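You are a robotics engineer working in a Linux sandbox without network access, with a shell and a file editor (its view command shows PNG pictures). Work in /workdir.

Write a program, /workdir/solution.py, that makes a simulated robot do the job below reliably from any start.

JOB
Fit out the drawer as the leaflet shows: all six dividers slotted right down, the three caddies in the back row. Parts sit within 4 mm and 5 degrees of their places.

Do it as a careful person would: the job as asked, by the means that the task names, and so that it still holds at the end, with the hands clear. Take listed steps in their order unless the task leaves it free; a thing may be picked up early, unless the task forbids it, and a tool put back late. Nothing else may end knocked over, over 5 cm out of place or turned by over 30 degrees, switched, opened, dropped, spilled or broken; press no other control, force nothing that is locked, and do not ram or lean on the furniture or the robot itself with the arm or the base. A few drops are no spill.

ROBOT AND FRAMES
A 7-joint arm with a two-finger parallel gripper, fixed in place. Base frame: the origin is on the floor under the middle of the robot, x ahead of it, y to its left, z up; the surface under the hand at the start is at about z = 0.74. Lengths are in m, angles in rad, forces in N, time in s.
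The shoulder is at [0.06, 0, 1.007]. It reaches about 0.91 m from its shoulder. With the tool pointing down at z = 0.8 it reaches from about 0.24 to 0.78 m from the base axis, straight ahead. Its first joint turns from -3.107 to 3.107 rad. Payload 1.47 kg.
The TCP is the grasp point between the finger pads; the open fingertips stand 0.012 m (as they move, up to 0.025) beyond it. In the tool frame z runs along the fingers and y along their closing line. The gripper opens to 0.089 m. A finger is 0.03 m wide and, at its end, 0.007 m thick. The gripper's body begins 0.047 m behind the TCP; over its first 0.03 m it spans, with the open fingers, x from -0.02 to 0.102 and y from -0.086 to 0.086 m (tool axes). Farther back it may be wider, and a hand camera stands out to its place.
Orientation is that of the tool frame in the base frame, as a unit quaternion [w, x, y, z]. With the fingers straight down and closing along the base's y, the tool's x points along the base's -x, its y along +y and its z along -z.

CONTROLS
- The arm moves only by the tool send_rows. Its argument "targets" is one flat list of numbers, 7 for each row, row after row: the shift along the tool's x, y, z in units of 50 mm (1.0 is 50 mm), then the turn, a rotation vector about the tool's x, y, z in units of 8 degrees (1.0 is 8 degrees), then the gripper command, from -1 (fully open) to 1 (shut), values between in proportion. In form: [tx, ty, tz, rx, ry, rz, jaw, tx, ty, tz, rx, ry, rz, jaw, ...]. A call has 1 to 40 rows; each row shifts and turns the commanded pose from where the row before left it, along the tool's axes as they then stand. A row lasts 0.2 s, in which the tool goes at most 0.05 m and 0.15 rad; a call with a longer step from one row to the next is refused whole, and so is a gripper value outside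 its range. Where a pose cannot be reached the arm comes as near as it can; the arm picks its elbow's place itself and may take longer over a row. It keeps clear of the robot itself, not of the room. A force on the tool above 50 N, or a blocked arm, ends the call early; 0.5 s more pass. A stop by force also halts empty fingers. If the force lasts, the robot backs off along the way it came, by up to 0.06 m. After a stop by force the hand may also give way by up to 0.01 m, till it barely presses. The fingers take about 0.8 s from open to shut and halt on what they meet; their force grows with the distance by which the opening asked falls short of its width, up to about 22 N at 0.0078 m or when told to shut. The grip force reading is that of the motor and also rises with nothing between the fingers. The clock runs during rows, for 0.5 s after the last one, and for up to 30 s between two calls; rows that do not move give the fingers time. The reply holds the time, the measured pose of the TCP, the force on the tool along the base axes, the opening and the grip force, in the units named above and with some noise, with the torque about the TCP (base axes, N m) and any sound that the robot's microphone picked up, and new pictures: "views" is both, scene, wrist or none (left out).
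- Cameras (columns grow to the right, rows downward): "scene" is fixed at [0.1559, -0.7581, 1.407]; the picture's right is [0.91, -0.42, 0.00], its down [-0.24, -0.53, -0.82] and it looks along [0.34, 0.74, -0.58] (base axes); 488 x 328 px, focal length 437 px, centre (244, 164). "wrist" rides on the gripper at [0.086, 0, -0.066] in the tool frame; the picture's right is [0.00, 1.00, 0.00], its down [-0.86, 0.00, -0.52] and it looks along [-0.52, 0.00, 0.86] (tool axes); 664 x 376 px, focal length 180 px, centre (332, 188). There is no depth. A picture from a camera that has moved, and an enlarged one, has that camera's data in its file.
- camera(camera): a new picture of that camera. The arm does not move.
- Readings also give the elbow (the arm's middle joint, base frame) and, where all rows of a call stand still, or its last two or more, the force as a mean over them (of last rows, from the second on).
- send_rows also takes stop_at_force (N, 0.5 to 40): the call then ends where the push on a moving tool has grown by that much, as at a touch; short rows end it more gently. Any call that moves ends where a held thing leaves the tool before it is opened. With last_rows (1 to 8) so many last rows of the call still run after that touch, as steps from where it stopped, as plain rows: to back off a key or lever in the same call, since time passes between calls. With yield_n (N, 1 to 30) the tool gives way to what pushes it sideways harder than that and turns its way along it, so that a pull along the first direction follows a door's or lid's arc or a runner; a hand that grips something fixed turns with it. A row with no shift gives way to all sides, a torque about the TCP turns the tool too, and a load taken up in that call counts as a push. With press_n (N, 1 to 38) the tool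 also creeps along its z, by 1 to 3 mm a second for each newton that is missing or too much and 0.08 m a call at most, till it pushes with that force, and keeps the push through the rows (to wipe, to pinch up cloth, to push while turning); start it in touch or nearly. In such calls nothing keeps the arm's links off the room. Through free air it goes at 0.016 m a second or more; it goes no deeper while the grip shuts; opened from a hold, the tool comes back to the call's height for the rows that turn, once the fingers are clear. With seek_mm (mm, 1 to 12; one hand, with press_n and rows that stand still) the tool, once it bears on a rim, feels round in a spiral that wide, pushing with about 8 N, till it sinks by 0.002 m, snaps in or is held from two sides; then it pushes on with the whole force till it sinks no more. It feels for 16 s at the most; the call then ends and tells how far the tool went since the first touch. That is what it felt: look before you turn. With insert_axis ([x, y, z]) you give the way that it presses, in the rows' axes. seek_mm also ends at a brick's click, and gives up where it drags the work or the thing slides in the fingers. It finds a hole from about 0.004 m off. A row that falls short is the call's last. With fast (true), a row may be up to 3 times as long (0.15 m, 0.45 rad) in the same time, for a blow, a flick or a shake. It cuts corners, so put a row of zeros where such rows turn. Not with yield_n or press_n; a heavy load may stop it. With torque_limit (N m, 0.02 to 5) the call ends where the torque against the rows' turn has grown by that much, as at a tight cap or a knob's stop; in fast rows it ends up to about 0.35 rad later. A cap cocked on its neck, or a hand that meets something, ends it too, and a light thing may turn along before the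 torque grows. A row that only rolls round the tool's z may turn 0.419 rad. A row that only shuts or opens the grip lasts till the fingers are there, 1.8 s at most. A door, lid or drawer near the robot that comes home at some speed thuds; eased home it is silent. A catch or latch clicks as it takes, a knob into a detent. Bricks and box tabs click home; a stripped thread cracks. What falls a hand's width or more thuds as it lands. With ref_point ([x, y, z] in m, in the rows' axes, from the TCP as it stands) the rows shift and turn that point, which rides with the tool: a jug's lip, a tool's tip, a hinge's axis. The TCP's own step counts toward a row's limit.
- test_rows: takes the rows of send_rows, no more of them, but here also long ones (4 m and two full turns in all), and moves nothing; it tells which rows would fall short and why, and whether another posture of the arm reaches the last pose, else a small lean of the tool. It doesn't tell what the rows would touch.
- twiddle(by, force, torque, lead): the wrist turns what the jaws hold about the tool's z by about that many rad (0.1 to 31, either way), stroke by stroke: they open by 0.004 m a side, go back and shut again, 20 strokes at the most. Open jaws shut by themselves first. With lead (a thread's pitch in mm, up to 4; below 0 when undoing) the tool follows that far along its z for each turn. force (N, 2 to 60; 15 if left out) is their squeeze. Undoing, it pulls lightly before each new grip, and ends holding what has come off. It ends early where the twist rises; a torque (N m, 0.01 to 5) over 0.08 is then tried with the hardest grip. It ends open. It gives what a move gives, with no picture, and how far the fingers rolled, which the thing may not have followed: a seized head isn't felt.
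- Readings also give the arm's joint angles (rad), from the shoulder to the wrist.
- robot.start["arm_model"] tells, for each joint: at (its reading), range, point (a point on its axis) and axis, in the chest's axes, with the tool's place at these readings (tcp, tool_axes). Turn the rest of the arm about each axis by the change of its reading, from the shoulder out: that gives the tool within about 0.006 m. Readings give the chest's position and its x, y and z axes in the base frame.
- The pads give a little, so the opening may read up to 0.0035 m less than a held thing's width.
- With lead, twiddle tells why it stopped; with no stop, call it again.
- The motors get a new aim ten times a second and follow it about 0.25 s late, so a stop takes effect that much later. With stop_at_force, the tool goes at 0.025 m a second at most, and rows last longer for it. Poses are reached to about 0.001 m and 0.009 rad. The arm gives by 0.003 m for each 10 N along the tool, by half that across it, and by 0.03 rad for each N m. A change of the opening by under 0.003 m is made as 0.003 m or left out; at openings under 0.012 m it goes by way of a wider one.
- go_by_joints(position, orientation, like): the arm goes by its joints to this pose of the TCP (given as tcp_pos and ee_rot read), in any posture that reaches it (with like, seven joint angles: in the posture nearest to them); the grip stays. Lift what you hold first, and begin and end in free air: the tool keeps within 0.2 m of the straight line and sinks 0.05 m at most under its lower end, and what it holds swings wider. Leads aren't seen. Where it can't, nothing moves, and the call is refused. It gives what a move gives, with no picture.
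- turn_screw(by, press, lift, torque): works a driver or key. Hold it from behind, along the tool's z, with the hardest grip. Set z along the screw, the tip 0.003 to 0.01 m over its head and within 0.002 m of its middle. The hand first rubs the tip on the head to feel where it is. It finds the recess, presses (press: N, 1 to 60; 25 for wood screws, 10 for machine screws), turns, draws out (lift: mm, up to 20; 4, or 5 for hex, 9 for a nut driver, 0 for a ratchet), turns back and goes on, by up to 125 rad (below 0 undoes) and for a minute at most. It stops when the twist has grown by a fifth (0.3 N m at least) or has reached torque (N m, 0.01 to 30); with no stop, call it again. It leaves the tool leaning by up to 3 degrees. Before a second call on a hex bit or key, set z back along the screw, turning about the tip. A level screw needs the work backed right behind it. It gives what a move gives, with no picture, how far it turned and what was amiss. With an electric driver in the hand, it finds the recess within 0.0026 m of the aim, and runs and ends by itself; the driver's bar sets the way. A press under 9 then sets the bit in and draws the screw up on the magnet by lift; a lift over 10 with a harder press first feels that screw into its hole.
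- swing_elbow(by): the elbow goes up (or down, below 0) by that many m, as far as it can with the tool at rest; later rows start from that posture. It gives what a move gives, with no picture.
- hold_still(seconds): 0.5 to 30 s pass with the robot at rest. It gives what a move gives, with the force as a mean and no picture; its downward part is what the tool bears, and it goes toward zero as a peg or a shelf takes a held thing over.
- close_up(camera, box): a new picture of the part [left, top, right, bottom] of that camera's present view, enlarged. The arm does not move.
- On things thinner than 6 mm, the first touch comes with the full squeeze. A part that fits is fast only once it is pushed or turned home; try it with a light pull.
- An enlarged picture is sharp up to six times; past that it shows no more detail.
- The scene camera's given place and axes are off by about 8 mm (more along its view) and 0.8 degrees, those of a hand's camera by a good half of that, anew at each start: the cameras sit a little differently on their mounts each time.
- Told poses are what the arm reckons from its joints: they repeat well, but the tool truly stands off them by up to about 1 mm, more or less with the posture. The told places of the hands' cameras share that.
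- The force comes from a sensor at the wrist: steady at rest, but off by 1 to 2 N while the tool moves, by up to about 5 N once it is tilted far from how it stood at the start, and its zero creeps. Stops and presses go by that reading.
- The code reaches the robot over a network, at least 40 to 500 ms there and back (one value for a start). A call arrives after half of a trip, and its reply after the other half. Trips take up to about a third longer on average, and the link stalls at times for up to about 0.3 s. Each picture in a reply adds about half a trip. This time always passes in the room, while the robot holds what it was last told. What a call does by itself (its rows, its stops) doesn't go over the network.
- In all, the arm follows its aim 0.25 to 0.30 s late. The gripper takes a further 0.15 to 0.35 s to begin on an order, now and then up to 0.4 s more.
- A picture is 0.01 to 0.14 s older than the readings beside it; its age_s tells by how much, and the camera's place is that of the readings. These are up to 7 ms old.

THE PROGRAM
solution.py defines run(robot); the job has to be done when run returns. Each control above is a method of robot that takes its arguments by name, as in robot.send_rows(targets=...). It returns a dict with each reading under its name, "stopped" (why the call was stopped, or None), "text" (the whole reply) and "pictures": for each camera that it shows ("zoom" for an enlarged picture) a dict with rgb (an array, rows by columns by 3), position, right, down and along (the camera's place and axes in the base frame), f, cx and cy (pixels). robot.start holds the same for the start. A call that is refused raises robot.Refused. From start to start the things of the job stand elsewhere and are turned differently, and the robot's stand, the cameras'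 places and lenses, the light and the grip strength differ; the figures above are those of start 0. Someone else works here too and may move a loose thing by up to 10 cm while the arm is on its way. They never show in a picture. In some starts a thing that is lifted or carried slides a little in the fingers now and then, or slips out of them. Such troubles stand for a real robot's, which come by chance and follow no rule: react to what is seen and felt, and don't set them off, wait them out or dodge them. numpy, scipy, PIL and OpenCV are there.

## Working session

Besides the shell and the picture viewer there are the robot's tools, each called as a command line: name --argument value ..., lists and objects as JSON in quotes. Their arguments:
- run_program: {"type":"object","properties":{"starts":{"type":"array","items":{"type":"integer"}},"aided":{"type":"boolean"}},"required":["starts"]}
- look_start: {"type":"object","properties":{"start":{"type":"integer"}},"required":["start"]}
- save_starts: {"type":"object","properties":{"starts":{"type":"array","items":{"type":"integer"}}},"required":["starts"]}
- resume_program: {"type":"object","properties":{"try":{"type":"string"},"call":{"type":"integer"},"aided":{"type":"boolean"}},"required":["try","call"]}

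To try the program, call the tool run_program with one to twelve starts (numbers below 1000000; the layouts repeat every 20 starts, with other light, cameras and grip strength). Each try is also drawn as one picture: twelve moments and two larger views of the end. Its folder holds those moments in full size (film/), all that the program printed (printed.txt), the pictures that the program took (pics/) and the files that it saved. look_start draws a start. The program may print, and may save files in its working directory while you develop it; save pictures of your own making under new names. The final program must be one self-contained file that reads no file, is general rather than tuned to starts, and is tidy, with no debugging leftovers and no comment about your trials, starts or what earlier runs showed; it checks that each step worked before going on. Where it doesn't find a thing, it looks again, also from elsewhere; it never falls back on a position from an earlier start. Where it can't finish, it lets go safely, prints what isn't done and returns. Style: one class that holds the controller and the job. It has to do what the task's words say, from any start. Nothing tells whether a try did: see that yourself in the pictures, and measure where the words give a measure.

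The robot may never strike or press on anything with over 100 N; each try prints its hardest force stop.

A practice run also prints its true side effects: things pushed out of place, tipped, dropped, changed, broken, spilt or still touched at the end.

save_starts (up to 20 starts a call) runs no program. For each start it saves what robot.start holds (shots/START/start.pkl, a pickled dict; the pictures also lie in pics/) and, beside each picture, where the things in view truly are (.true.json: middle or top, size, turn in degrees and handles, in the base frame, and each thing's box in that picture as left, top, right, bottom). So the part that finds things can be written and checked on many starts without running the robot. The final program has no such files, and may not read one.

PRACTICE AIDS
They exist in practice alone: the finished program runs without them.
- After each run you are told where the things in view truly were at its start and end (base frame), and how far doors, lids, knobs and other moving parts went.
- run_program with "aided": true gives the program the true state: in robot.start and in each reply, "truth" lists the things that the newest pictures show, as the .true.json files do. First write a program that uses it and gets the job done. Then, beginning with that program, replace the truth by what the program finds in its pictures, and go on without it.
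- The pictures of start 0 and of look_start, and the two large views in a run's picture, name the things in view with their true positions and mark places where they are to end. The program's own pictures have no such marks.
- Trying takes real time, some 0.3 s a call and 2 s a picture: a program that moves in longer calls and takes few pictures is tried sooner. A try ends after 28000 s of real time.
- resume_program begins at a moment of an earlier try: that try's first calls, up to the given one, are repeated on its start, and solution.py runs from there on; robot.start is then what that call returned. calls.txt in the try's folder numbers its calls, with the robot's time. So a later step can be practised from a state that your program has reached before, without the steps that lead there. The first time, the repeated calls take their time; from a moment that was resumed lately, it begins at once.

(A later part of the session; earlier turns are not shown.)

```bash
cd /workdir; sed -n 1,420p dev/lib.py
```

```text
"""Fits out a grooved drawer with six dividers and three caddies."""
from contextlib import contextmanager, suppress
from functools import lru_cache
from itertools import islice, permutations, product
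from types import SimpleNamespace as Record

import cv2
import numpy as np
from scipy.spatial.transform import Rotation

MM = 0.001
DEG = np.pi / 180
TABLE_Z = 0.74
BOARD = 0.009
FLOOR, RIM, PANEL_TOP = 0.006, 0.066, 0.078
THICK, HEIGHT, SLOT, CUT = 0.006, 0.056, 0.0068, 0.0064
ROW, COLUMN = 0.058, 0.047
FINGERTIP = 0.0245
FULL_OPENING = 0.089
DIRECTIONS = 16
SAT = 15


# ---------------------------------------------------------------- poses

def pose(xyz=(0, 0, 0), turn=(0, 0, 0)):
    """4 x 4 pose from a position and a rotation vector."""
    T = np.eye(4)
    T[:3, :3] = Rotation.from_rotvec(turn).as_matrix()
    T[:3, 3] = xyz
    return T


def upright(xyz, yaw=0.0):
    return pose(xyz, (0, 0, yaw))


def twist(six):
    return pose(six[:3], six[3:6])


def untwist(T):
    return np.r_[T[:3, 3], Rotation.from_matrix(T[:3, :3]).as_rotvec()]


def inverse(T):
    return np.linalg.inv(T)


def apply(T, points):
    return points @ T[:3, :3].T + T[:3, 3]


def unit(vectors):
    return vectors / np.linalg.norm(vectors, axis=-1, keepdims=True)


def raised(T, height):
    return pose((0, 0, height)) @ T


def backed(tool, distance):
    return tool @ pose((0, 0, -distance))


def yaw_of(T):
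    return np.arctan2(T[1, 0], T[0, 0])


def wrap(angle):
    return (angle + np.pi) % (2 * np.pi) - np.pi


def hand_down(xyz, heading, lean=0.0):
    """Tool pose, fingers down, camera side towards heading and lifted by lean."""
    return upright(xyz, heading) @ pose(turn=(0, -lean, 0)) @ pose(turn=(np.pi, 0, 0))


def heading_of(tool):
    return np.arctan2(tool[0, 1], -tool[1, 1])


def resembles(a, b):
    """Whether two tool poses are much the same."""
    return np.linalg.norm((a - b)[:3, 3]) < 0.03 and a[:3, 2] @ b[:3, 2] > 0.9


HALF_TURN = upright((0, 0, 0), np.pi)


# ---------------------------------------------------------------- shapes

def span(half, step):
    return np.arange(-round(half / step), round(half / step) + 1) * step


def grids_in(limits, step, inset):
    """For each pair of limits, values about a step apart; inset keeps them off the limits."""
    return [np.linspace(low, high, 2 * int((high - low) / step) + 3)[inset::2] for low, high in limits]


def surface(box, step, inset=False):
    """Points on the faces of a box."""
    limits = np.reshape(box, (3, 2))
    grids = grids_in(limits, step, inset)
    return np.array([point for k in range(3) for point in product(*grids[:k], limits[k], *grids[k + 1:])])


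def loop(points):
    return [(points[i - 1], points[i]) for i in range(len(points))]


def rectangle(x0, x1, y0, y1, z):
    return loop([(x0, y0, z), (x1, y0, z), (x1, y1, z), (x0, y1, z)])


def plate_edges(outline):
    """The edges of a plate in the xz plane with that outline."""
    near, far = ([(x, side * THICK / 2, z) for x, z in outline] for side in (-1, 1))
    return loop(near) + loop(far) + list(zip(near, far))


def make_shape(name, edges, boxes, **facts):
    """A shape is its edges, cut into short pieces, and the boxes that make up its body."""
    edges = np.array([(a, b) for a, b in edges if np.linalg.norm(np.subtract(b, a)) > 4 * MM])
    points, directions, spans = [], [], []
    for a, b in edges:
        length = np.linalg.norm(b - a)
        count, usable = max(2, round(length / (4 * MM))), length - 1.6 * MM
        for k in range(count):
            points.append((a + b) / 2 + (b - a) / length * usable * ((k + 0.5) / count - 0.5))
            directions.append((b - a) / length)
            spans.append(usable / count)
    boxes = np.array(boxes, float).reshape(-1, 3, 2)
    skin = np.concatenate([surface(box, 0.012, inset=True) for box in boxes])
    core = np.array([point for box in boxes for point in product(*grids_in(box, 0.012, inset=True))])
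    return Record(name=name, edges=edges, points=np.array(points), directions=np.array(directions),
                  spans=np.array(spans), boxes=boxes, skin=skin, core=core, **facts)


def rim_edges(shape):
    return shape.edges[(np.abs(shape.edges[:, :, 2] - shape.rim) < 1e-6).all(1)]


def divider_shape(name, length, top_slots=(), foot_slots=(), cut_end=False):
    """A board along x, standing on z = 0; a cut end lies towards +x."""
    half, side, waist, gap = length / 2, THICK / 2, HEIGHT / 2, SLOT / 2
    foot_end = half - cut_end * CUT

    def slot(x, mouth, way):
        shoulder = mouth + way * 0.003
        return [(x - way * (gap + 0.0012), mouth), (x - way * gap, shoulder), (x - way * gap, waist),
                (x + way * gap, waist), (x + way * gap, shoulder), (x + way * (gap + 0.0012), mouth)]

    outline = [(-half, 0)] + [p for x in foot_slots for p in slot(x, 0, 1)] + [(foot_end, 0)]
    outline += [(foot_end, waist), (half, waist)] * cut_end + [(half, HEIGHT)]
    outline += [p for x in top_slots[::-1] for p in slot(x, HEIGHT, -1)] + [(-half, HEIGHT)]
    boxes = []
    for slots, end, heights in ((foot_slots, foot_end, (0, waist + MM)), (top_slots, half, (waist, HEIGHT))):
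        stops = [-half] + [x + s * gap for x in slots for s in (-1, 1)] + [end]
        boxes += [(x0, x1, -side, side, *heights) for x0, x1 in zip(stops[::2], stops[1::2])]
    whole = (-half, half, -side, side, 0, HEIGHT)
    return make_shape(name, plate_edges(outline), boxes, length=length, height=HEIGHT, rim=HEIGHT, cut_end=cut_end,
                      grip_depth=0.0115, pinches=((whole, 1), (whole, 2)))


def caddy_shape():
    """An open box along y with its handle across the middle, along x."""
    x, y, rim, wall, side = 0.0274, 0.0429, 0.0453, 0.0035, THICK / 2
    top, crown, shoulder, drop = 0.078, 0.014, 0.018, 0.004
    edges = rectangle(-x, x, -y, y, rim) + rectangle(wall - x, x - wall, wall - y, y - wall, rim)
    edges += rectangle(-x, x, -y, y, 0.0005) + [((a, b, 0), (a, b, rim)) for a in (-x, x) for b in (-y, y)]
    handle = [(x - wall, rim), (shoulder, top - drop), (crown, top)]
    edges += [edge for edge in plate_edges(handle + [(-a, z) for a, z in handle[::-1]]) if max(edge[0][2], edge[1][2]) > rim]
    boxes = [(-x, x, -y, wall - y, 0, rim), (-x, x, y - wall, y, 0, rim), (-x, wall - x, -y, y, 0, rim),
             (x - wall, x, -y, y, 0, rim), (-x, x, -y, y, 0, 0.004), (-x, x, -side, side, 0, rim),
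             (-shoulder, shoulder, -side, side, 0, top - drop), (-crown, crown, -side, side, 0, top)]
    body, grip = (-x, x, -y, y, 0, rim), (-shoulder, shoulder, -side, side, rim, top)
    return make_shape("caddy", edges, boxes, length=2 * x, height=top, rim=rim, cut_end=False, grip_depth=0.005,
                      pinches=((grip, 1), (body, 0), (body, 1)))


def drawer_shape():
    """The drawer, x from its front to its back, about the middle of its underside."""
    x, y, wall = 0.118, 0.138, 0.012
    edges = rectangle(-x - wall, x + wall, -y - wall, y + wall, RIM)
    for s in (-1, 1):
        for grooves, half, place in (((-COLUMN, COLUMN), y, lambda t, z: (s * x, t, z)),
                                     ((-ROW, 0, ROW) if s > 0 else (-ROW, ROW), x, lambda t, z: (t, s * y, z))):
            stops = [-half] + [g + k * SLOT / 2 for g in grooves for k in (-1, 1)] + [half]
            edges += [(place(a + MM, RIM), place(b - MM, RIM)) for a, b in zip(stops[::2], stops[1::2])]
            edges += [(place(t, FLOOR + 0.015), place(t, RIM - MM)) for t in stops[1:-1]]
    edges += rectangle(-0.1438, -0.1302, -0.1498, 0.1498, PANEL_TOP - 0.3 * MM)
    boxes = [(-x - wall, -x, -y, y, 0, RIM), (x, x + wall, -y, y, 0, RIM),
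             (-x - wall, x + wall, -y - wall, -y, 0, RIM), (-x - wall, x + wall, y, y + wall, 0, RIM),
             (-0.1438, -0.1302, -0.1498, 0.1498, 0, PANEL_TOP - 0.4 * MM), (-x, x, -y, y, 0, FLOOR)]
    return make_shape("drawer", edges, boxes, rim=RIM, cut_end=True)


def divided_drawer_shape(dividers):
    """The drawer as one shape with the dividers, pairs of a shape and its place."""
    edges, boxes = list(DRAWER.edges), list(DRAWER.boxes)
    for shape, place in dividers:
        edges += list(apply(place, rim_edges(shape)))
        boxes += [np.sort(apply(place, box.T).T) for box in shape.boxes]
    return make_shape("drawer", edges, boxes)


def holder_shape(divider):
    """The two pairs of blocks between which a divider stands on the board."""
    boxes = [(x - 0.008, x + 0.008, y - 0.004, y + 0.004, 0, 0.014)
             for x in (-0.31 * divider.length, 0.31 * divider.length) for y in (-0.0075, 0.0075)]
    return make_shape("holder", [edge for box in boxes for edge in rectangle(*box[:4], box[5])], boxes)


def hand_boxes(opening):
    """Boxes in the tool frame that hold whatever of the gripper its camera can see."""
    gap = opening / 2
    boxes = [(-0.05, 0.045, -0.09, 0.09, -0.15, -0.044)]
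    for s in (-1, 1):
        boxes += [(-0.017, 0.017, *sorted((s * (gap - MM), s * (gap + 0.012))), -0.05, 0.027),
                  (-0.021, 0.021, *sorted((s * (gap - MM), s * (gap + 0.05))), -0.05, -0.005)]
    return np.array(boxes).reshape(-1, 3, 2)


def fingertip(opening):
    """How far the fingertips stand beyond the TCP."""
    return np.interp(opening, (0.035, 0.05, 0.064, FULL_OPENING), (FINGERTIP, 0.0227, 0.0195, 0.012))


@lru_cache
def hand_points(opening):
    """Points all over the fingers, their links, the gripper's body, its camera and the wrist, in the tool frame."""
    gap, tip = opening / 2, fingertip(opening)
    boxes = [(-0.028, 0.028, -0.052, 0.052, -0.1, -0.047), (-0.038, 0.038, -0.052, 0.052, -0.19, -0.1),
             (-0.057, -0.03, -0.018, 0.018, -0.123, -0.081), (0.04, 0.08, -0.02, 0.02, -0.125, -0.085),
             (0.077, 0.113, -0.025, 0.025, -0.1, -0.064), (-0.05, 0.05, -0.05, 0.05, -0.29, -0.19)]
    points = [surface(box, 0.008 if box[4] > -0.15 else 0.03) for box in boxes]
    links = np.linspace((0.016, 0.045), (0.052 - 1.1 * opening ** 2, 0.062 + 0.22 * opening), 8)
    finger = [surface(box, 0.005) for box in ((-0.015, 0.015, 0, 0.0065, -0.008, 0), (-0.015, 0.015, 0, 0.0135, -0.045, -0.008))]
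    finger += [np.array([(x, y, -back - up) for x in (-0.007, 0, 0.007) for y, back in links for up in (0, 0.008)])]
    points += [(np.concatenate(finger) + (0, gap, tip)) * (1, side, 1) for side in (-1, 1)]
    return np.concatenate(points)


def pinches_on(box, axis):
    """Tool poses in which the pads get a fair hold on a box, squeezing it across that axis; with depth and area."""
    axes, size = np.eye(3), box[:, 1] - box[:, 0]
    tip = fingertip(size[axis])
    pad = np.array(list(product(np.linspace(-0.0125, 0.0125, 6), (0,), tip - np.arange(0.001, 0.037, 0.002))))
    for (normal, along), side, flip in product(permutations({0, 1, 2} - {axis}), (-1, 1), (-1, 1)):
        depths = (0.034, 0.022, 0.015) + (0.0045,) * int(size[normal] < 0.01)
        for shift, angle, depth in product(span(size[along] / 2, 0.018), span(60 * DEG, 15 * DEG), depths):
            y = flip * axes[axis]
            z = -side * np.cos(angle) * axes[normal] + np.sin(angle) * axes[along]
            grasp = np.eye(4)
            grasp[:3, :3] = np.c_[np.cross(y, z), y, z]
            grasp[:3, 3] = box.mean(1) + shift * axes[along] + side * size * axes[normal] / 2 + (depth - tip) * z
            touch = apply(grasp, pad)
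            area = ((touch > box[:, 0]) & (touch < box[:, 1])).all(1).sum() * 1e-5
            if area > min(3e-4, 0.019 * size[normal]):
                yield grasp, depth, area


@lru_cache
def holds_on(pinches):
    """All ways to take hold of a shape. The fingers may come at a thin board askew and scoop it up as they shut."""
    holds = []
    for box, axis in pinches:
        box = np.reshape(box, (3, 2))
        width = box[axis, 1] - box[axis, 0]
        scoops = [(angle, pose(turn=(angle, 0, 0))) for angle in span(45 * DEG * (width < 0.01), 15 * DEG)]
        for (grasp, depth, area), (angle, askew) in product(pinches_on(box, axis), scoops):
            approach = grasp @ askew
            approach[:3, 3] += (grasp[:3, 2] - approach[:3, 2]) * (fingertip(width) - depth / 2)
            opening = min(round(depth * np.tan(abs(angle)) + width / np.cos(angle) + 0.008, 3), FULL_OPENING)
            cost = 400 * abs(grasp[0, 3]) + 600 * (0.034 - depth) - 2e4 * area + 25 * (width > 0.08) + abs(angle) / DEG
            holds.append(Record(grasp=grasp, approach=approach, width=width, opening=opening, cost=cost))
    return holds


DRAWER = drawer_shape()
LONG = divider_shape("long divider", 0.2428, top_slots=(-ROW, 0, ROW))
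FULL = divider_shape("full-width divider", 0.2828, foot_slots=(-COLUMN, COLUMN))
MIDDLE = divider_shape("middle divider", 0.1914, foot_slots=(-0.0013,), cut_end=True)
SHORT = divider_shape("short divider", 0.0974, cut_end=True)
CADDY = caddy_shape()

# The leaflet's steps in their order: each part and its place in the drawer's frame.
STEPS = [
    (LONG, upright((0, COLUMN, FLOOR))),
    (LONG, upright((0, -COLUMN, FLOOR))),
    (FULL, upright((ROW, 0, FLOOR), -np.pi / 2)),
    (MIDDLE, upright((0, 0.0457, FLOOR), -np.pi / 2)),
    (SHORT, upright((-ROW, 0.0927, FLOOR), -np.pi / 2)),
    (SHORT, upright((-ROW, -0.0927, FLOOR), np.pi / 2)),
    (CADDY, upright((0.0895, 2 * COLUMN, FLOOR))),
    (CADDY, upright((0.0895, 0, FLOOR))),
    (CADDY, upright((0.0895, -2 * COLUMN, FLOOR))),
]
DIVIDED = divided_drawer_shape([(shape, place) for shape, place in STEPS if shape is not CADDY])


# ---------------------------------------------------------------- edges in pictures

def project(view, points):
    """Pixels and depths of points given in the base frame."""
    local = apply(inverse(view.camera), points)
    depth = np.maximum(local[..., 2], 1e-4)
    return view.centre + view.focal * local[..., :2] / depth[..., None], depth


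def hidden(points, eye, bodies):
    """Which points have one of the bodies, pairs of boxes and a pose, between them and the eye."""
    result = np.zeros(len(points), bool)
    for boxes, T in bodies:
        start = apply(inverse(T), points)[:, None]
        ray = apply(inverse(T), eye) - start
        ray[np.abs(ray) < 1e-9] = 1e-9
        a, b = (boxes[:, :, 0] + 0.2 * MM - start) / ray, (boxes[:, :, 1] - 0.2 * MM - start) / ray
        enter, leave = np.minimum(a, b).max(2), np.maximum(a, b).min(2)
        result |= ((leave > np.maximum(enter, 0)) & (enter < 1)).any(1)
    return result


def edge_profiles(view, shape, T, bodies, reach):
    """Contrast across each visible piece of the shape's edges, up to reach on either side."""
    points = apply(T, shape.points)
    pixels, depth = project(view, points)
    along = (project(view, points + shape.directions @ T[:3, :3].T * MM)[0] - pixels) / MM
    scale = view.focal / depth
    size = np.array(view.image.shape[1::-1])
    seen = (depth > 0.02) & (pixels > 4).all(1) & (pixels < size - 5).all(1)
    seen &= np.linalg.norm(along, axis=1) > 0.25 * scale
    seen[seen] = ~hidden(points[seen], view.camera[:3, 3], bodies + [(shape.boxes, T)] + view.bodies)
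    if not seen.any():
        return None
    pixels, along, scale = pixels[seen], along[seen], scale[seen]
    normals = along[:, ::-1] * (-1, 1) / np.linalg.norm(along, axis=1, keepdims=True)
    limit = np.maximum(reach * scale, 1.5)
    steps = int(2 * limit.max()) + 4
    offsets = np.arange(-steps, steps + 1) / 2
    colours = 0
    for k in np.linspace(-0.4, 0.4, 7):
        spots = (pixels + k * shape.spans[seen, None] * along)[:, None] + offsets[:, None] * normals[:, None]
        colours += cv2.remap(view.image, spots.astype(np.float32), None, cv2.INTER_LINEAR,
                             borderMode=cv2.BORDER_REPLICATE) / 7
    contrast = np.linalg.norm(colours[:, 2:] - colours[:, :-2], axis=2)
    return Record(view=view, index=np.flatnonzero(seen), pixels=pixels, normals=normals, scale=scale, limit=limit,
                  offsets=offsets[1:-1], contrast=contrast)


def pick_edges(found):
    """Adds to the profiles where each has its edge (pixels along the normal) and how much that counts."""
    c, rows = found.contrast, np.arange(len(found.contrast))
    peaks = c[:, 1:-1] * (c[:, 1:-1] >= c[:, 2:]) * (c[:, 1:-1] > c[:, :-2])
    away = np.abs(found.offsets[1:-1]) / found.limit[:, None]
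    peaks = peaks * (away <= 1)
    best = (peaks / (peaks + SAT) * (1 - 0.6 * away ** 2)).argmax(1) + 1
    before, at, after = c[rows, best - 1], c[rows, best], c[rows, best + 1]
    found.offset = found.offsets[best] + 0.25 * (before - after) / np.minimum(before - 2 * at + after, -1e-6)
    found.weight = np.where(peaks.max(1) > 2.5, at / (at + 8), 0)
    return found


def shift_across(found, shape, T):
    """How far the pieces move across their edges in the picture when the shape stands at T."""
    pixels = project(found.view, apply(T, shape.points[found.index]))[0]
    return ((pixels - found.pixels) * found.normals).sum(1)


def jacobian(function, count):
    base = function(np.zeros(count))
    return base, np.stack([(function(step) - base) / 1e-5 for step in np.eye(count) * 1e-5], 1)


def robust_solve(residuals, weights, state, spread, tolerance):
    """The step that best zeroes the residuals, outliers discounted, with state kept near zero by spread."""
    base, slopes = jacobian(residuals, len(state))
    step = np.zeros(len(state))
    for _ in range(8):
        w = weights / (1 + ((base + slopes @ step) / tolerance) ** 2)
        normal = slopes.T @ (slopes * w[:, None]) + np.diag(1 / np.square(spread))
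        step = -np.linalg.solve(normal, slopes.T @ (w * base) + state / np.square(spread))
    return step, np.sqrt(np.diag(np.linalg.inv(normal)))


def snap(views, shape, T, bodies, grids, pivot):
    """The pose with the most edge under its outline, among all steps {axis: values} about the pivot."""
    steps = np.zeros((int(np.prod([len(g) for g in grids.values()])), 6))
    steps[:, list(grids)] = np.stack(np.meshgrid(*grids.values()), -1).reshape(len(steps), -1)
    extent = np.abs(steps).max(0)
    reach = np.linalg.norm(extent[:3]) + extent[3:].max() * np.abs(shape.points).max()
    score = -200 * np.linalg.norm(steps[:, :3], axis=1)
    for view in views:
        found = edge_profiles(view, shape, T, bodies, reach)
        if found is None:
            continue
        slopes = jacobian(lambda v: shift_across(found, shape, T @ pivot @ twist(v) @ inverse(pivot)), 6)[1]
        strength = (found.contrast / (found.contrast + 15)).astype(np.float32)
        for profile, slope in zip(strength, slopes):
            score += np.interp(steps @ slope, found.offsets, profile)
    return T @ pivot @ twist(steps[score.argmax()]) @ inverse(pivot)


def fit(views, shape, T, bodies, spread, reaches=(1.5 * MM, MM, 0.7 * MM), pivot=np.eye(4)):
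    """Refines a pose on the edges near it. Spread is how far it may be off, along and about the pivot's axes."""
    state, error, support, count, founds = np.zeros(6), np.array(spread), 0.0, 0, []

    def moved(v):
        return T @ pivot @ twist(v) @ inverse(pivot)

    for reach in reaches:
        founds = [edge_profiles(view, shape, moved(state), bodies, reach) for view in views]
        founds = [pick_edges(found) for found in founds if found is not None]
        if not founds:
            break

        def residuals(step):
            return np.concatenate([shift_across(f, shape, moved(state + step)) - f.offset for f in founds])
```

```bash
cd /workdir; sed -n 420,770p dev/lib.py
```

```text
            return np.concatenate([shift_across(f, shape, moved(state + step)) - f.offset for f in founds])

        weights, scale = (np.concatenate([getattr(f, key) for f in founds]) for key in ("weight", "scale"))
        step, error = robust_solve(residuals, weights, state, spread, np.maximum(0.3 * reach * scale, 0.4))
        agrees = (weights > 0.3) & (np.abs(residuals(step)) < np.maximum(0.5 * MM * scale, 0.7))
        state, support, count = state + step, agrees.mean(), int(agrees.sum())
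    return Record(shape=shape, pose=moved(state), error=error, support=support, count=count, merit=count * support ** 2,
                  seen=np.concatenate([f.index for f in founds] + [[0]]))


# ---------------------------------------------------------------- finding things

def edge_map(view):
    """For each direction and pixel, how much it speaks for an edge (above 0) or against one (below 0)."""
    gx, gy = (cv2.Sobel(view.image, cv2.CV_32F, *order, scale=1 / 8) for order in ((1, 0), (0, 1)))
    xx, xy, yy = (cv2.GaussianBlur((a * b).sum(2), (0, 0), 0.7) for a, b in ((gx, gx), (gx, gy), (gy, gy)))
    across = np.arctan2(2 * xy, xx - yy) / 2
    size = np.sqrt((gx ** 2 + gy ** 2).sum(2))
    rows, columns = np.indices(size.shape, np.float32)
    sides = [cv2.remap(size, columns + s * np.cos(across), rows + s * np.sin(across), cv2.INTER_LINEAR) for s in (-1, 1)]
    strength = (size >= np.maximum(*sides)) * np.clip((size - 1.5) / (size + 2), 0, 1)
    layers = []
    for k in range(DIRECTIONS):
        match = np.clip(2 - np.abs(np.sin(across + np.pi / 2 - k * np.pi / DIRECTIONS)) / 0.17, 0, 1)
        layer = cv2.dilate((strength * match).astype(np.float32), np.ones((3, 3)))
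        layers.append(cv2.GaussianBlur(layer, (0, 0), 0.7) - cv2.blur(layer, (25, 25)) / 2 - 0.1)
    layers = np.array(layers)
    layers[:, [0, -1]] = layers[:, :, [0, -1]] = 0
    return layers


def explain(view, shape, T, bodies):
    """Takes the edges of a known thing out of the view's edge map."""
    points = apply(T, shape.points)
    reach = shape.directions @ T[:3, :3].T * shape.spans[:, None] * 0.6
    (starts, depth), (ends, _) = project(view, points - reach), project(view, points + reach)
    seen = (depth > 0.02) & ~hidden(points, view.camera[:3, 3], bodies + [(shape.boxes, T)])
    mask = np.zeros(view.image.shape[:2], np.uint8)
    cv2.polylines(mask, list(np.stack([starts, ends], 1)[seen].round().astype(np.int32)), False, 1, 4)
    view.edges[:, mask > 0] = np.minimum(view.edges[:, mask > 0], 0)


def edge_scores(views, shape, poses, stride=3):
    """How well the edge maps bear out the shape at each of many poses."""
    points, directions = shape.points[::stride].astype(np.float32), shape.directions[::stride].astype(np.float32)
    scores = np.zeros(len(poses))
    for view in views:
        corner = np.array(view.image.shape[1::-1]) - 1
        for first in range(0, len(poses), 1000):
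            M = (inverse(view.camera) @ poses[first:first + 1000]).astype(np.float32)
            local, way = M[:, :3, :3] @ points.T + M[:, :3, 3:], M[:, :3, :3] @ directions.T
            flat = local[:, :2] / np.maximum(local[:, 2:], 1e-3)
            way = way[:, :2] - flat * way[:, 2:]
            layer = np.rint(np.arctan2(way[:, 1], way[:, 0]) * (DIRECTIONS / np.pi)).astype(int) % DIRECTIONS
            column, row = (np.clip(flat[:, k] * view.focal + view.centre[k] + 0.5, 0, corner[k]).astype(int) for k in (0, 1))
            weight = np.minimum(np.hypot(way[:, 0], way[:, 1]), 1)
            scores[first:first + 1000] += (view.edges[layer, row, column] * weight) @ shape.spans[::stride]
    return scores


def edge_along(view, ends):
    """The edge map's mean along lines between pairs of pixels."""
    way = ends[:, 1] - ends[:, 0]
    layer = np.rint(np.arctan2(way[:, 1], way[:, 0]) * (DIRECTIONS / np.pi)).astype(int) % DIRECTIONS
    spots = ends[:, :1] + np.linspace(0.05, 0.95, 11)[:, None] * way[:, None] + 0.5
    spots = np.clip(spots, 0, np.array(view.image.shape[1::-1]) - 1).astype(int)
    return view.edges[layer[:, None], spots[..., 1], spots[..., 0]].mean(1)


def straight_edges(view):
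    """The view's unexplained straight edges, as pairs of rays in the base frame."""
    detector = cv2.createLineSegmentDetector(cv2.LSD_REFINE_STD, 1.0, 0.6, 1.0)
    channels = view.image.mean(2), 128 + view.image[..., 0] - view.image[..., 2]
    found = [detector.detect(np.clip(channel, 0, 255).astype(np.uint8))[0] for channel in channels]
    ends = np.concatenate([np.zeros((0, 2, 2))] + [f.reshape(-1, 2, 2) for f in found if f is not None])
    ends = ends[(edge_along(view, ends) > 0.1) & (np.linalg.norm(ends[:, 1] - ends[:, 0], axis=1) > 12)]
    return np.dstack([(ends - view.centre) / view.focal, np.ones((len(ends), 2))]) @ view.camera[:3, :3].T


def level_lines(view, z):
    """Where the view's straight edges lie if they are level at that height."""
    eye, rays = view.camera[:3, 3], view.rays[(view.rays[:, :, 2] < -0.1).all(1)]
    return eye + rays * (z - eye[2]) / rays[:, :, 2:]


def frames_along(lines):
    """For each line a frame at its start, with x along it and z as far up as can be."""
    x = lines[:, 1] - lines[:, 0]
    y = np.cross((1e-6, 0, 1), x)
    frames = np.tile(np.eye(4), (len(lines), 1, 1))
    for k, axis in enumerate((x, y, np.cross(x, y))):
        frames[:, :3, k] = axis / np.linalg.norm(axis, axis=1, keepdims=True)
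    frames[:, :3, 3] = lines[:, 0]
    return frames


def poses_on(lines, edges, rolls=(0,)):
    """All poses that lay one of a shape's edges on one of the lines, end to end."""
    lines, edges = (np.concatenate([pairs, pairs[:, ::-1]]) for pairs in (lines, edges))
    seen, whole = (np.linalg.norm(pairs[:, 1] - pairs[:, 0], axis=1) for pairs in (lines, edges))
    line, edge = np.nonzero((seen[:, None] < whole + 0.012) & (seen[:, None] > np.minimum(0.3 * whole, 0.04)))
    turns = np.array([pose(turn=(roll, 0, 0)) for roll in rolls])
    return (frames_along(lines)[line, None] @ turns @ inverse(frames_along(edges))[edge, None]).reshape(-1, 4, 4)


def apart(shape, A, B):
    """How far the shape's corners move between two poses."""
    corners = shape.edges[:, 0].T
    return np.linalg.norm((A - B)[..., :3, :3] @ corners + (A - B)[..., :3, 3:], axis=-2).max(-1)


def best_poses(views, shape, poses, count):
    """The best scored of the poses, no two alike."""
    poses, best = poses[np.argsort(-edge_scores(views, shape, poses))[:3000]], []
    while len(poses) and len(best) < count:
        best.append(poses[0])
        twins = [poses[0]] + [poses[0] @ HALF_TURN] * (not shape.cut_end)
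        poses = poses[np.min([apart(shape, poses, twin) for twin in twins], axis=0) > 0.005]
    return best


def prepare(views, known=()):
    """Gives the views their edge maps and straight edges, without those of the known things."""
    bodies = [(thing.shape.boxes, thing.pose) for thing in known]
    for view in views:
        view.edges = edge_map(view)
        for thing in known:
            explain(view, thing.shape, thing.pose, bodies)
        view.rays = straight_edges(view)


def spot_drawer(view):
    """The likeliest pose of the drawer in one picture from a camera whose place is known only roughly."""
    prepare([view])
    fits = []
    for error in (-0.008, 0, 0.008):
        lines = level_lines(view, TABLE_Z + BOARD + RIM + error)
        poses = poses_on(lines[(np.linalg.norm(lines[..., :2], axis=2) < 1).all(1)], rim_edges(DRAWER))
        for T in best_poses([view], DRAWER, poses, 3):
            fits += [fit([view], DRAWER, T @ turn, [], (0.02,) * 5 + (0.05,), (0.004, 0.003, 0.002, MM), pose((0, 0, RIM)))
                     for turn in (np.eye(4), HALF_TURN)]
    return max(fits, key=lambda found: found.merit, default=Record(support=0, count=0))


def solve_mount(views, sightings):
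    """The camera's offset from its told place and the drawer's pose that together explain all the views."""
    start = upright(sightings[0].pose[:3, 3], yaw_of(sightings[0].pose))
    corners = np.array([(x, y, RIM) for x in (-0.13, 0.13) for y in (-0.15, 0.15)])
    relative = [inverse(view.camera) @ sighting.pose for view, sighting in zip(views, sightings)]
    state, spread = np.zeros(12), np.array([0.01] * 3 + [0.02] * 3 + [0.05] * 3 + [0.002, 0.002, 0.1])

    def drawer_for(step):
        for view in views:
            view.camera = view.told @ twist((state + step)[:6])
        return start @ twist((state + step)[6:])

    def corner_gaps(step):
        expected = apply(drawer_for(step), corners)
        return np.ravel([apply(view.camera @ seen, corners) - expected for view, seen in zip(views, relative)]) / MM

    def edge_gaps(step):
        drawer = drawer_for(step)
        return np.concatenate([shift_across(found, DRAWER, drawer) - found.offset for found in founds])

    for _ in range(3):
        state = state + robust_solve(corner_gaps, 1.0, state, spread, 1.5)[0]
    for reach in (2 * MM, 1.5 * MM, MM):
        drawer = drawer_for(0)
        founds = [pick_edges(edge_profiles(view, DRAWER, drawer, [], reach)) for view in views]
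        state = state + robust_solve(edge_gaps, np.concatenate([f.weight for f in founds]), state, spread, 0.5)[0]
    return twist(state[:6]), drawer_for(0), np.mean(np.abs(edge_gaps(0)) < 0.8)


def bodies_of(things):
    return [(thing.shape.boxes, thing.pose) for thing in things]


def inside(points, bodies, margin=0.0):
    """Which points lie in one of the bodies, grown by the margin."""
    result = np.zeros(len(points), bool)
    for boxes, T in bodies:
        local, low, high = (points - T[:3, 3]) @ T[:3, :3], boxes[:, :, 0] - margin, boxes[:, :, 1] + margin
        near = ((local > low.min(0)) & (local < high.max(0))).all(1)
        result[near] |= ((local[near, None] > low) & (local[near, None] < high)).all(2).any(1)
    return result


def heights(shape, T):
    return apply(T, shape.edges[:, 0])[:, 2]


def tilt_of(T):
    """The angle between the frame's z and straight up."""
    return np.arccos(np.clip(T[2, 2], -1, 1))


def middle_of(part):
    return apply(part.pose, np.array((0, 0, part.shape.height / 2)))


def refine(views, shape, T, known, spread, turns, doubt=1.0):
    """Pulls a rough pose on to the edges, trying each of the turns; doubt counts against all but the first."""
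    centre, bodies = pose((0, 0, shape.height / 2)), bodies_of(known)
    T = fit(views, shape, T, bodies, spread, (3 * MM, 2 * MM), centre).pose
    fits = [fit(views, shape, T @ turn, bodies, spread, (1.5 * MM, MM), centre) for turn in turns]
    return max(fits, key=lambda found: found.merit * (1 if found is fits[0] else doubt))


def overlaps(part, things):
    """Whether the part would have to share its room with one of the things."""
    return inside(apply(part.pose, part.shape.core), bodies_of(things)).mean() > 0.12


def rests_on(part, things):
    """Whether the part touches one of the things or is low enough to lie on the table or on a cloth."""
    low = heights(part.shape, part.pose).min() < TABLE_Z + 0.04
    return low or inside(apply(part.pose, np.r_[part.shape.points, part.shape.skin]), bodies_of(things), 5 * MM).any()


def find_standing(views, spot, wanted, known, level):
    """Those of the wanted shapes that stand on that level near the spot, the surest first."""
    wanted, found = [shape.name for shape in wanted], []
    while True:
        prepare(views, known + found)
        fits, before = [], len(found)
        for shape in (shape for shape in SHAPES if shape.name in wanted):
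            poses = poses_on(np.concatenate([level_lines(view, level + shape.rim) for view in views]), rim_edges(shape))
            poses = poses[np.linalg.norm(poses[:, :2, 3] - spot[:2], axis=1) < SEARCH_RADIUS]
            fits += [refine(views, shape, T, known + found, STANDING, flips(shape)[:1 + shape.cut_end])
                     for T in best_poses(views, shape, poses, 5)]
        for part in sorted(fits, key=lambda part: -part.merit):
            if part.shape.name in wanted and not overlaps(part, known + found):
                part = fit(views, part.shape, part.pose, bodies_of(known + found), STANDING, (MM,))
                if part.support > 0.55 and part.count > 0.5 * len(part.shape.points):
                    wanted.remove(part.shape.name)
                    found.append(part)
        if len(found) == before or not wanted:
            return found


def space_lines(views, spot, longest):
    """The views' straight edges near the spot, each at the depth on which the other views agree best."""
    lines, worths = [], []
    for view in views:
        eye, others = view.camera[:3, 3], [other for other in views if other is not view]
        normals = np.concatenate([unit(np.cross(other.rays[:, 0], other.rays[:, 1])) for other in others])
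        eyes = np.concatenate([np.tile(other.camera[:3, 3], (len(other.rays), 1)) for other in others])
        a, b = np.nonzero(np.abs(unit(np.cross(view.rays[:, 0], view.rays[:, 1])) @ normals.T) < np.cos(6 * DEG))
        depths = ((eyes - eye) * normals).sum(1)[b, None] / ((view.rays[a] * normals[b, None]).sum(2) + 1e-12)
        ends = eye + view.rays[a] * depths[..., None]
        length = np.linalg.norm(ends[:, 1] - ends[:, 0], axis=1)
        likely = (np.abs(ends[..., 2] - TABLE_Z - 0.08) < 0.09).all(1) & (length > 0.02) & (length < longest + 0.01)
        likely &= np.linalg.norm(ends.mean(1)[:, :2] - spot[:2], axis=1) < SEARCH_RADIUS + longest / 4
        a, ends, length = a[likely], ends[likely], length[likely]
        scores = np.array([edge_along(other, project(other, ends)[0]) for other in others])
        score = scores.max(0) + scores.mean(0)
        order = np.argsort(-score)
        best = order[np.unique(a[order], return_index=True)[1]]
        lines.append(ends[best])
        worths.append(score[best] * np.sqrt(length[best]))
    return np.concatenate(lines)[np.argsort(-np.concatenate(worths))[:150]]


def tints(views, shape, T, bodies):
    """The colour, brightness aside, at each visible spot of the shape's faces."""
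    points, found = apply(T, shape.skin), [np.zeros((0, 2))]
    for view in views:
        pixels = np.rint(project(view, points)[0]).astype(int)
        seen = ((pixels >= 0) & (pixels < view.image.shape[1::-1])).all(1)
        seen &= ~hidden(points, view.camera[:3, 3], bodies + [(shape.boxes, T)] + view.bodies)
        found.append(np.diff(np.log(view.image[pixels[seen, 1], pixels[seen, 0]] + 10)))
    return np.concatenate(found)


def find_fallen(views, spot, part, known):
    """Poses in which the part may lie, in any way, near the spot."""
    shape, bodies = part.shape, bodies_of(known)
    prepare(views, known)
    lengths = np.linalg.norm(shape.edges[:, 1] - shape.edges[:, 0], axis=1)
    poses = poses_on(space_lines(views, spot, lengths.max()), shape.edges[lengths > 0.04], np.arange(0, 360, 15) * DEG)
    poses = poses[(poses[:, 2, :3] @ shape.edges[:, 0].T).min(1) + poses[:, 2, 3] > TABLE_Z - 0.008]
    slides = np.array([pose((x, 0, 0)) for x in span(0.12 * shape.length, MM)])

    def alike(T):
        differences = np.linalg.norm(tints(views, shape, T, bodies) - part.tint, axis=1)
        return (differences < 0.17).sum() / (len(differences) + 5) > 0.42

    fits = []
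    for T in [T for T in best_poses(views, shape, poses, 150) if alike(T)][:14]:
        T = fit(views, shape, T, bodies, ANY, (3 * MM, 2 * MM), pose((0, 0, shape.height / 2))).pose
        options = np.concatenate([T @ turn @ slides for turn in flips(shape)])
        fits.append(refine(views, shape, options[edge_scores(views, shape, options, 1).argmax()], known, ANY, flips(shape)))
    for f in fits: f.novel = edge_scores(views, shape, f.pose[None], 1)[0]; f.ok = alike(f.pose) and not overlaps(f, known) and rests_on(f, known) #dbg
    TRY[:] = fits #dbg
    return [f for f in fits if f.support > 0.66 and alike(f.pose) and not overlaps(f, known) and rests_on(f, known)]


def novelty(views, found):
    """How well a fit explains edges that the known things don't."""
    return found.support * edge_scores(views, found.shape, found.pose[None], 1)[0]


def flips(shape):
    """The turns after which a shape looks much the same."""
    centre = pose((0, 0, shape.height / 2))
    turns = [np.eye(4)] + [HALF_TURN] * shape.cut_end
    return turns + [centre @ pose(turn=(np.pi, 0, 0)) @ inverse(centre) @ turn for turn in turns if shape is not CADDY]


ANY = (0.01, 0.01, 0.01, 0.2, 0.2, 0.2)


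def between_pads(T):
    """The pose in the tool frame that shut fingers give to a plate near T."""
    T = pose(turn=np.cross(T[:3, 1], (0, np.sign(T[1, 1]), 0))) @ T
    return pose((0, -T[1, 3], 0)) @ T


def pads_in(held):
    return pose(apply(inverse(held), np.array((0, 0, 0.006))))


def settle_in_hand(view, shape, held):
    """Corrects the pose of a part that has just been gripped by what the camera sees of it."""
    grids = {0: span(0.002 * (shape is not FULL), 0.5 * MM), 1: span(MM, 0.2 * MM)}
    guess = snap([view], shape, view.tool @ held, [], grids, pads_in(held))
    spread = (MM, 0.5 * MM, 0.3 * MM, 0.001, 0.001, 0.003)
    return inverse(view.tool) @ fit([view], shape, guess, [], spread, CLOSE, pads_in(held)).pose


def see_in_hand(view, shape, held):
    """The best fit, in the tool frame, of a part that may have slid between the pads."""
    seen = fit([view], shape, view.tool @ held, [], (MM, 0.1 * MM, 3 * MM, 0.001, 0.02, 0.001), CLOSE, pads_in(held))
    seen.pose = inverse(view.tool) @ seen.pose
    return seen


CLOSE = (0.6 * MM, 0.4 * MM, 0.3 * MM)
TRY = []
SHAPES = [LONG, FULL, MIDDLE, SHORT, CADDY]
SEARCH_RADIUS = 0.17
BACK = 0.045
STILL = (0.0005, 0.0005, 0.0005, 0.002, 0.002, 0.002)
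SLIDING = (0.01, 0.01, 0.003, 0.002, 0.002, 0.05)
FREE = (0.01, 0.01, 0.005, 0.03, 0.02, 0.05)
NUDGED = (0.003, 0.003, 0.003, 0.03, 0.03, 0.03)
STANDING = (0.01, 0.01, 0.001, 0.002, 0.002, 0.05)
```

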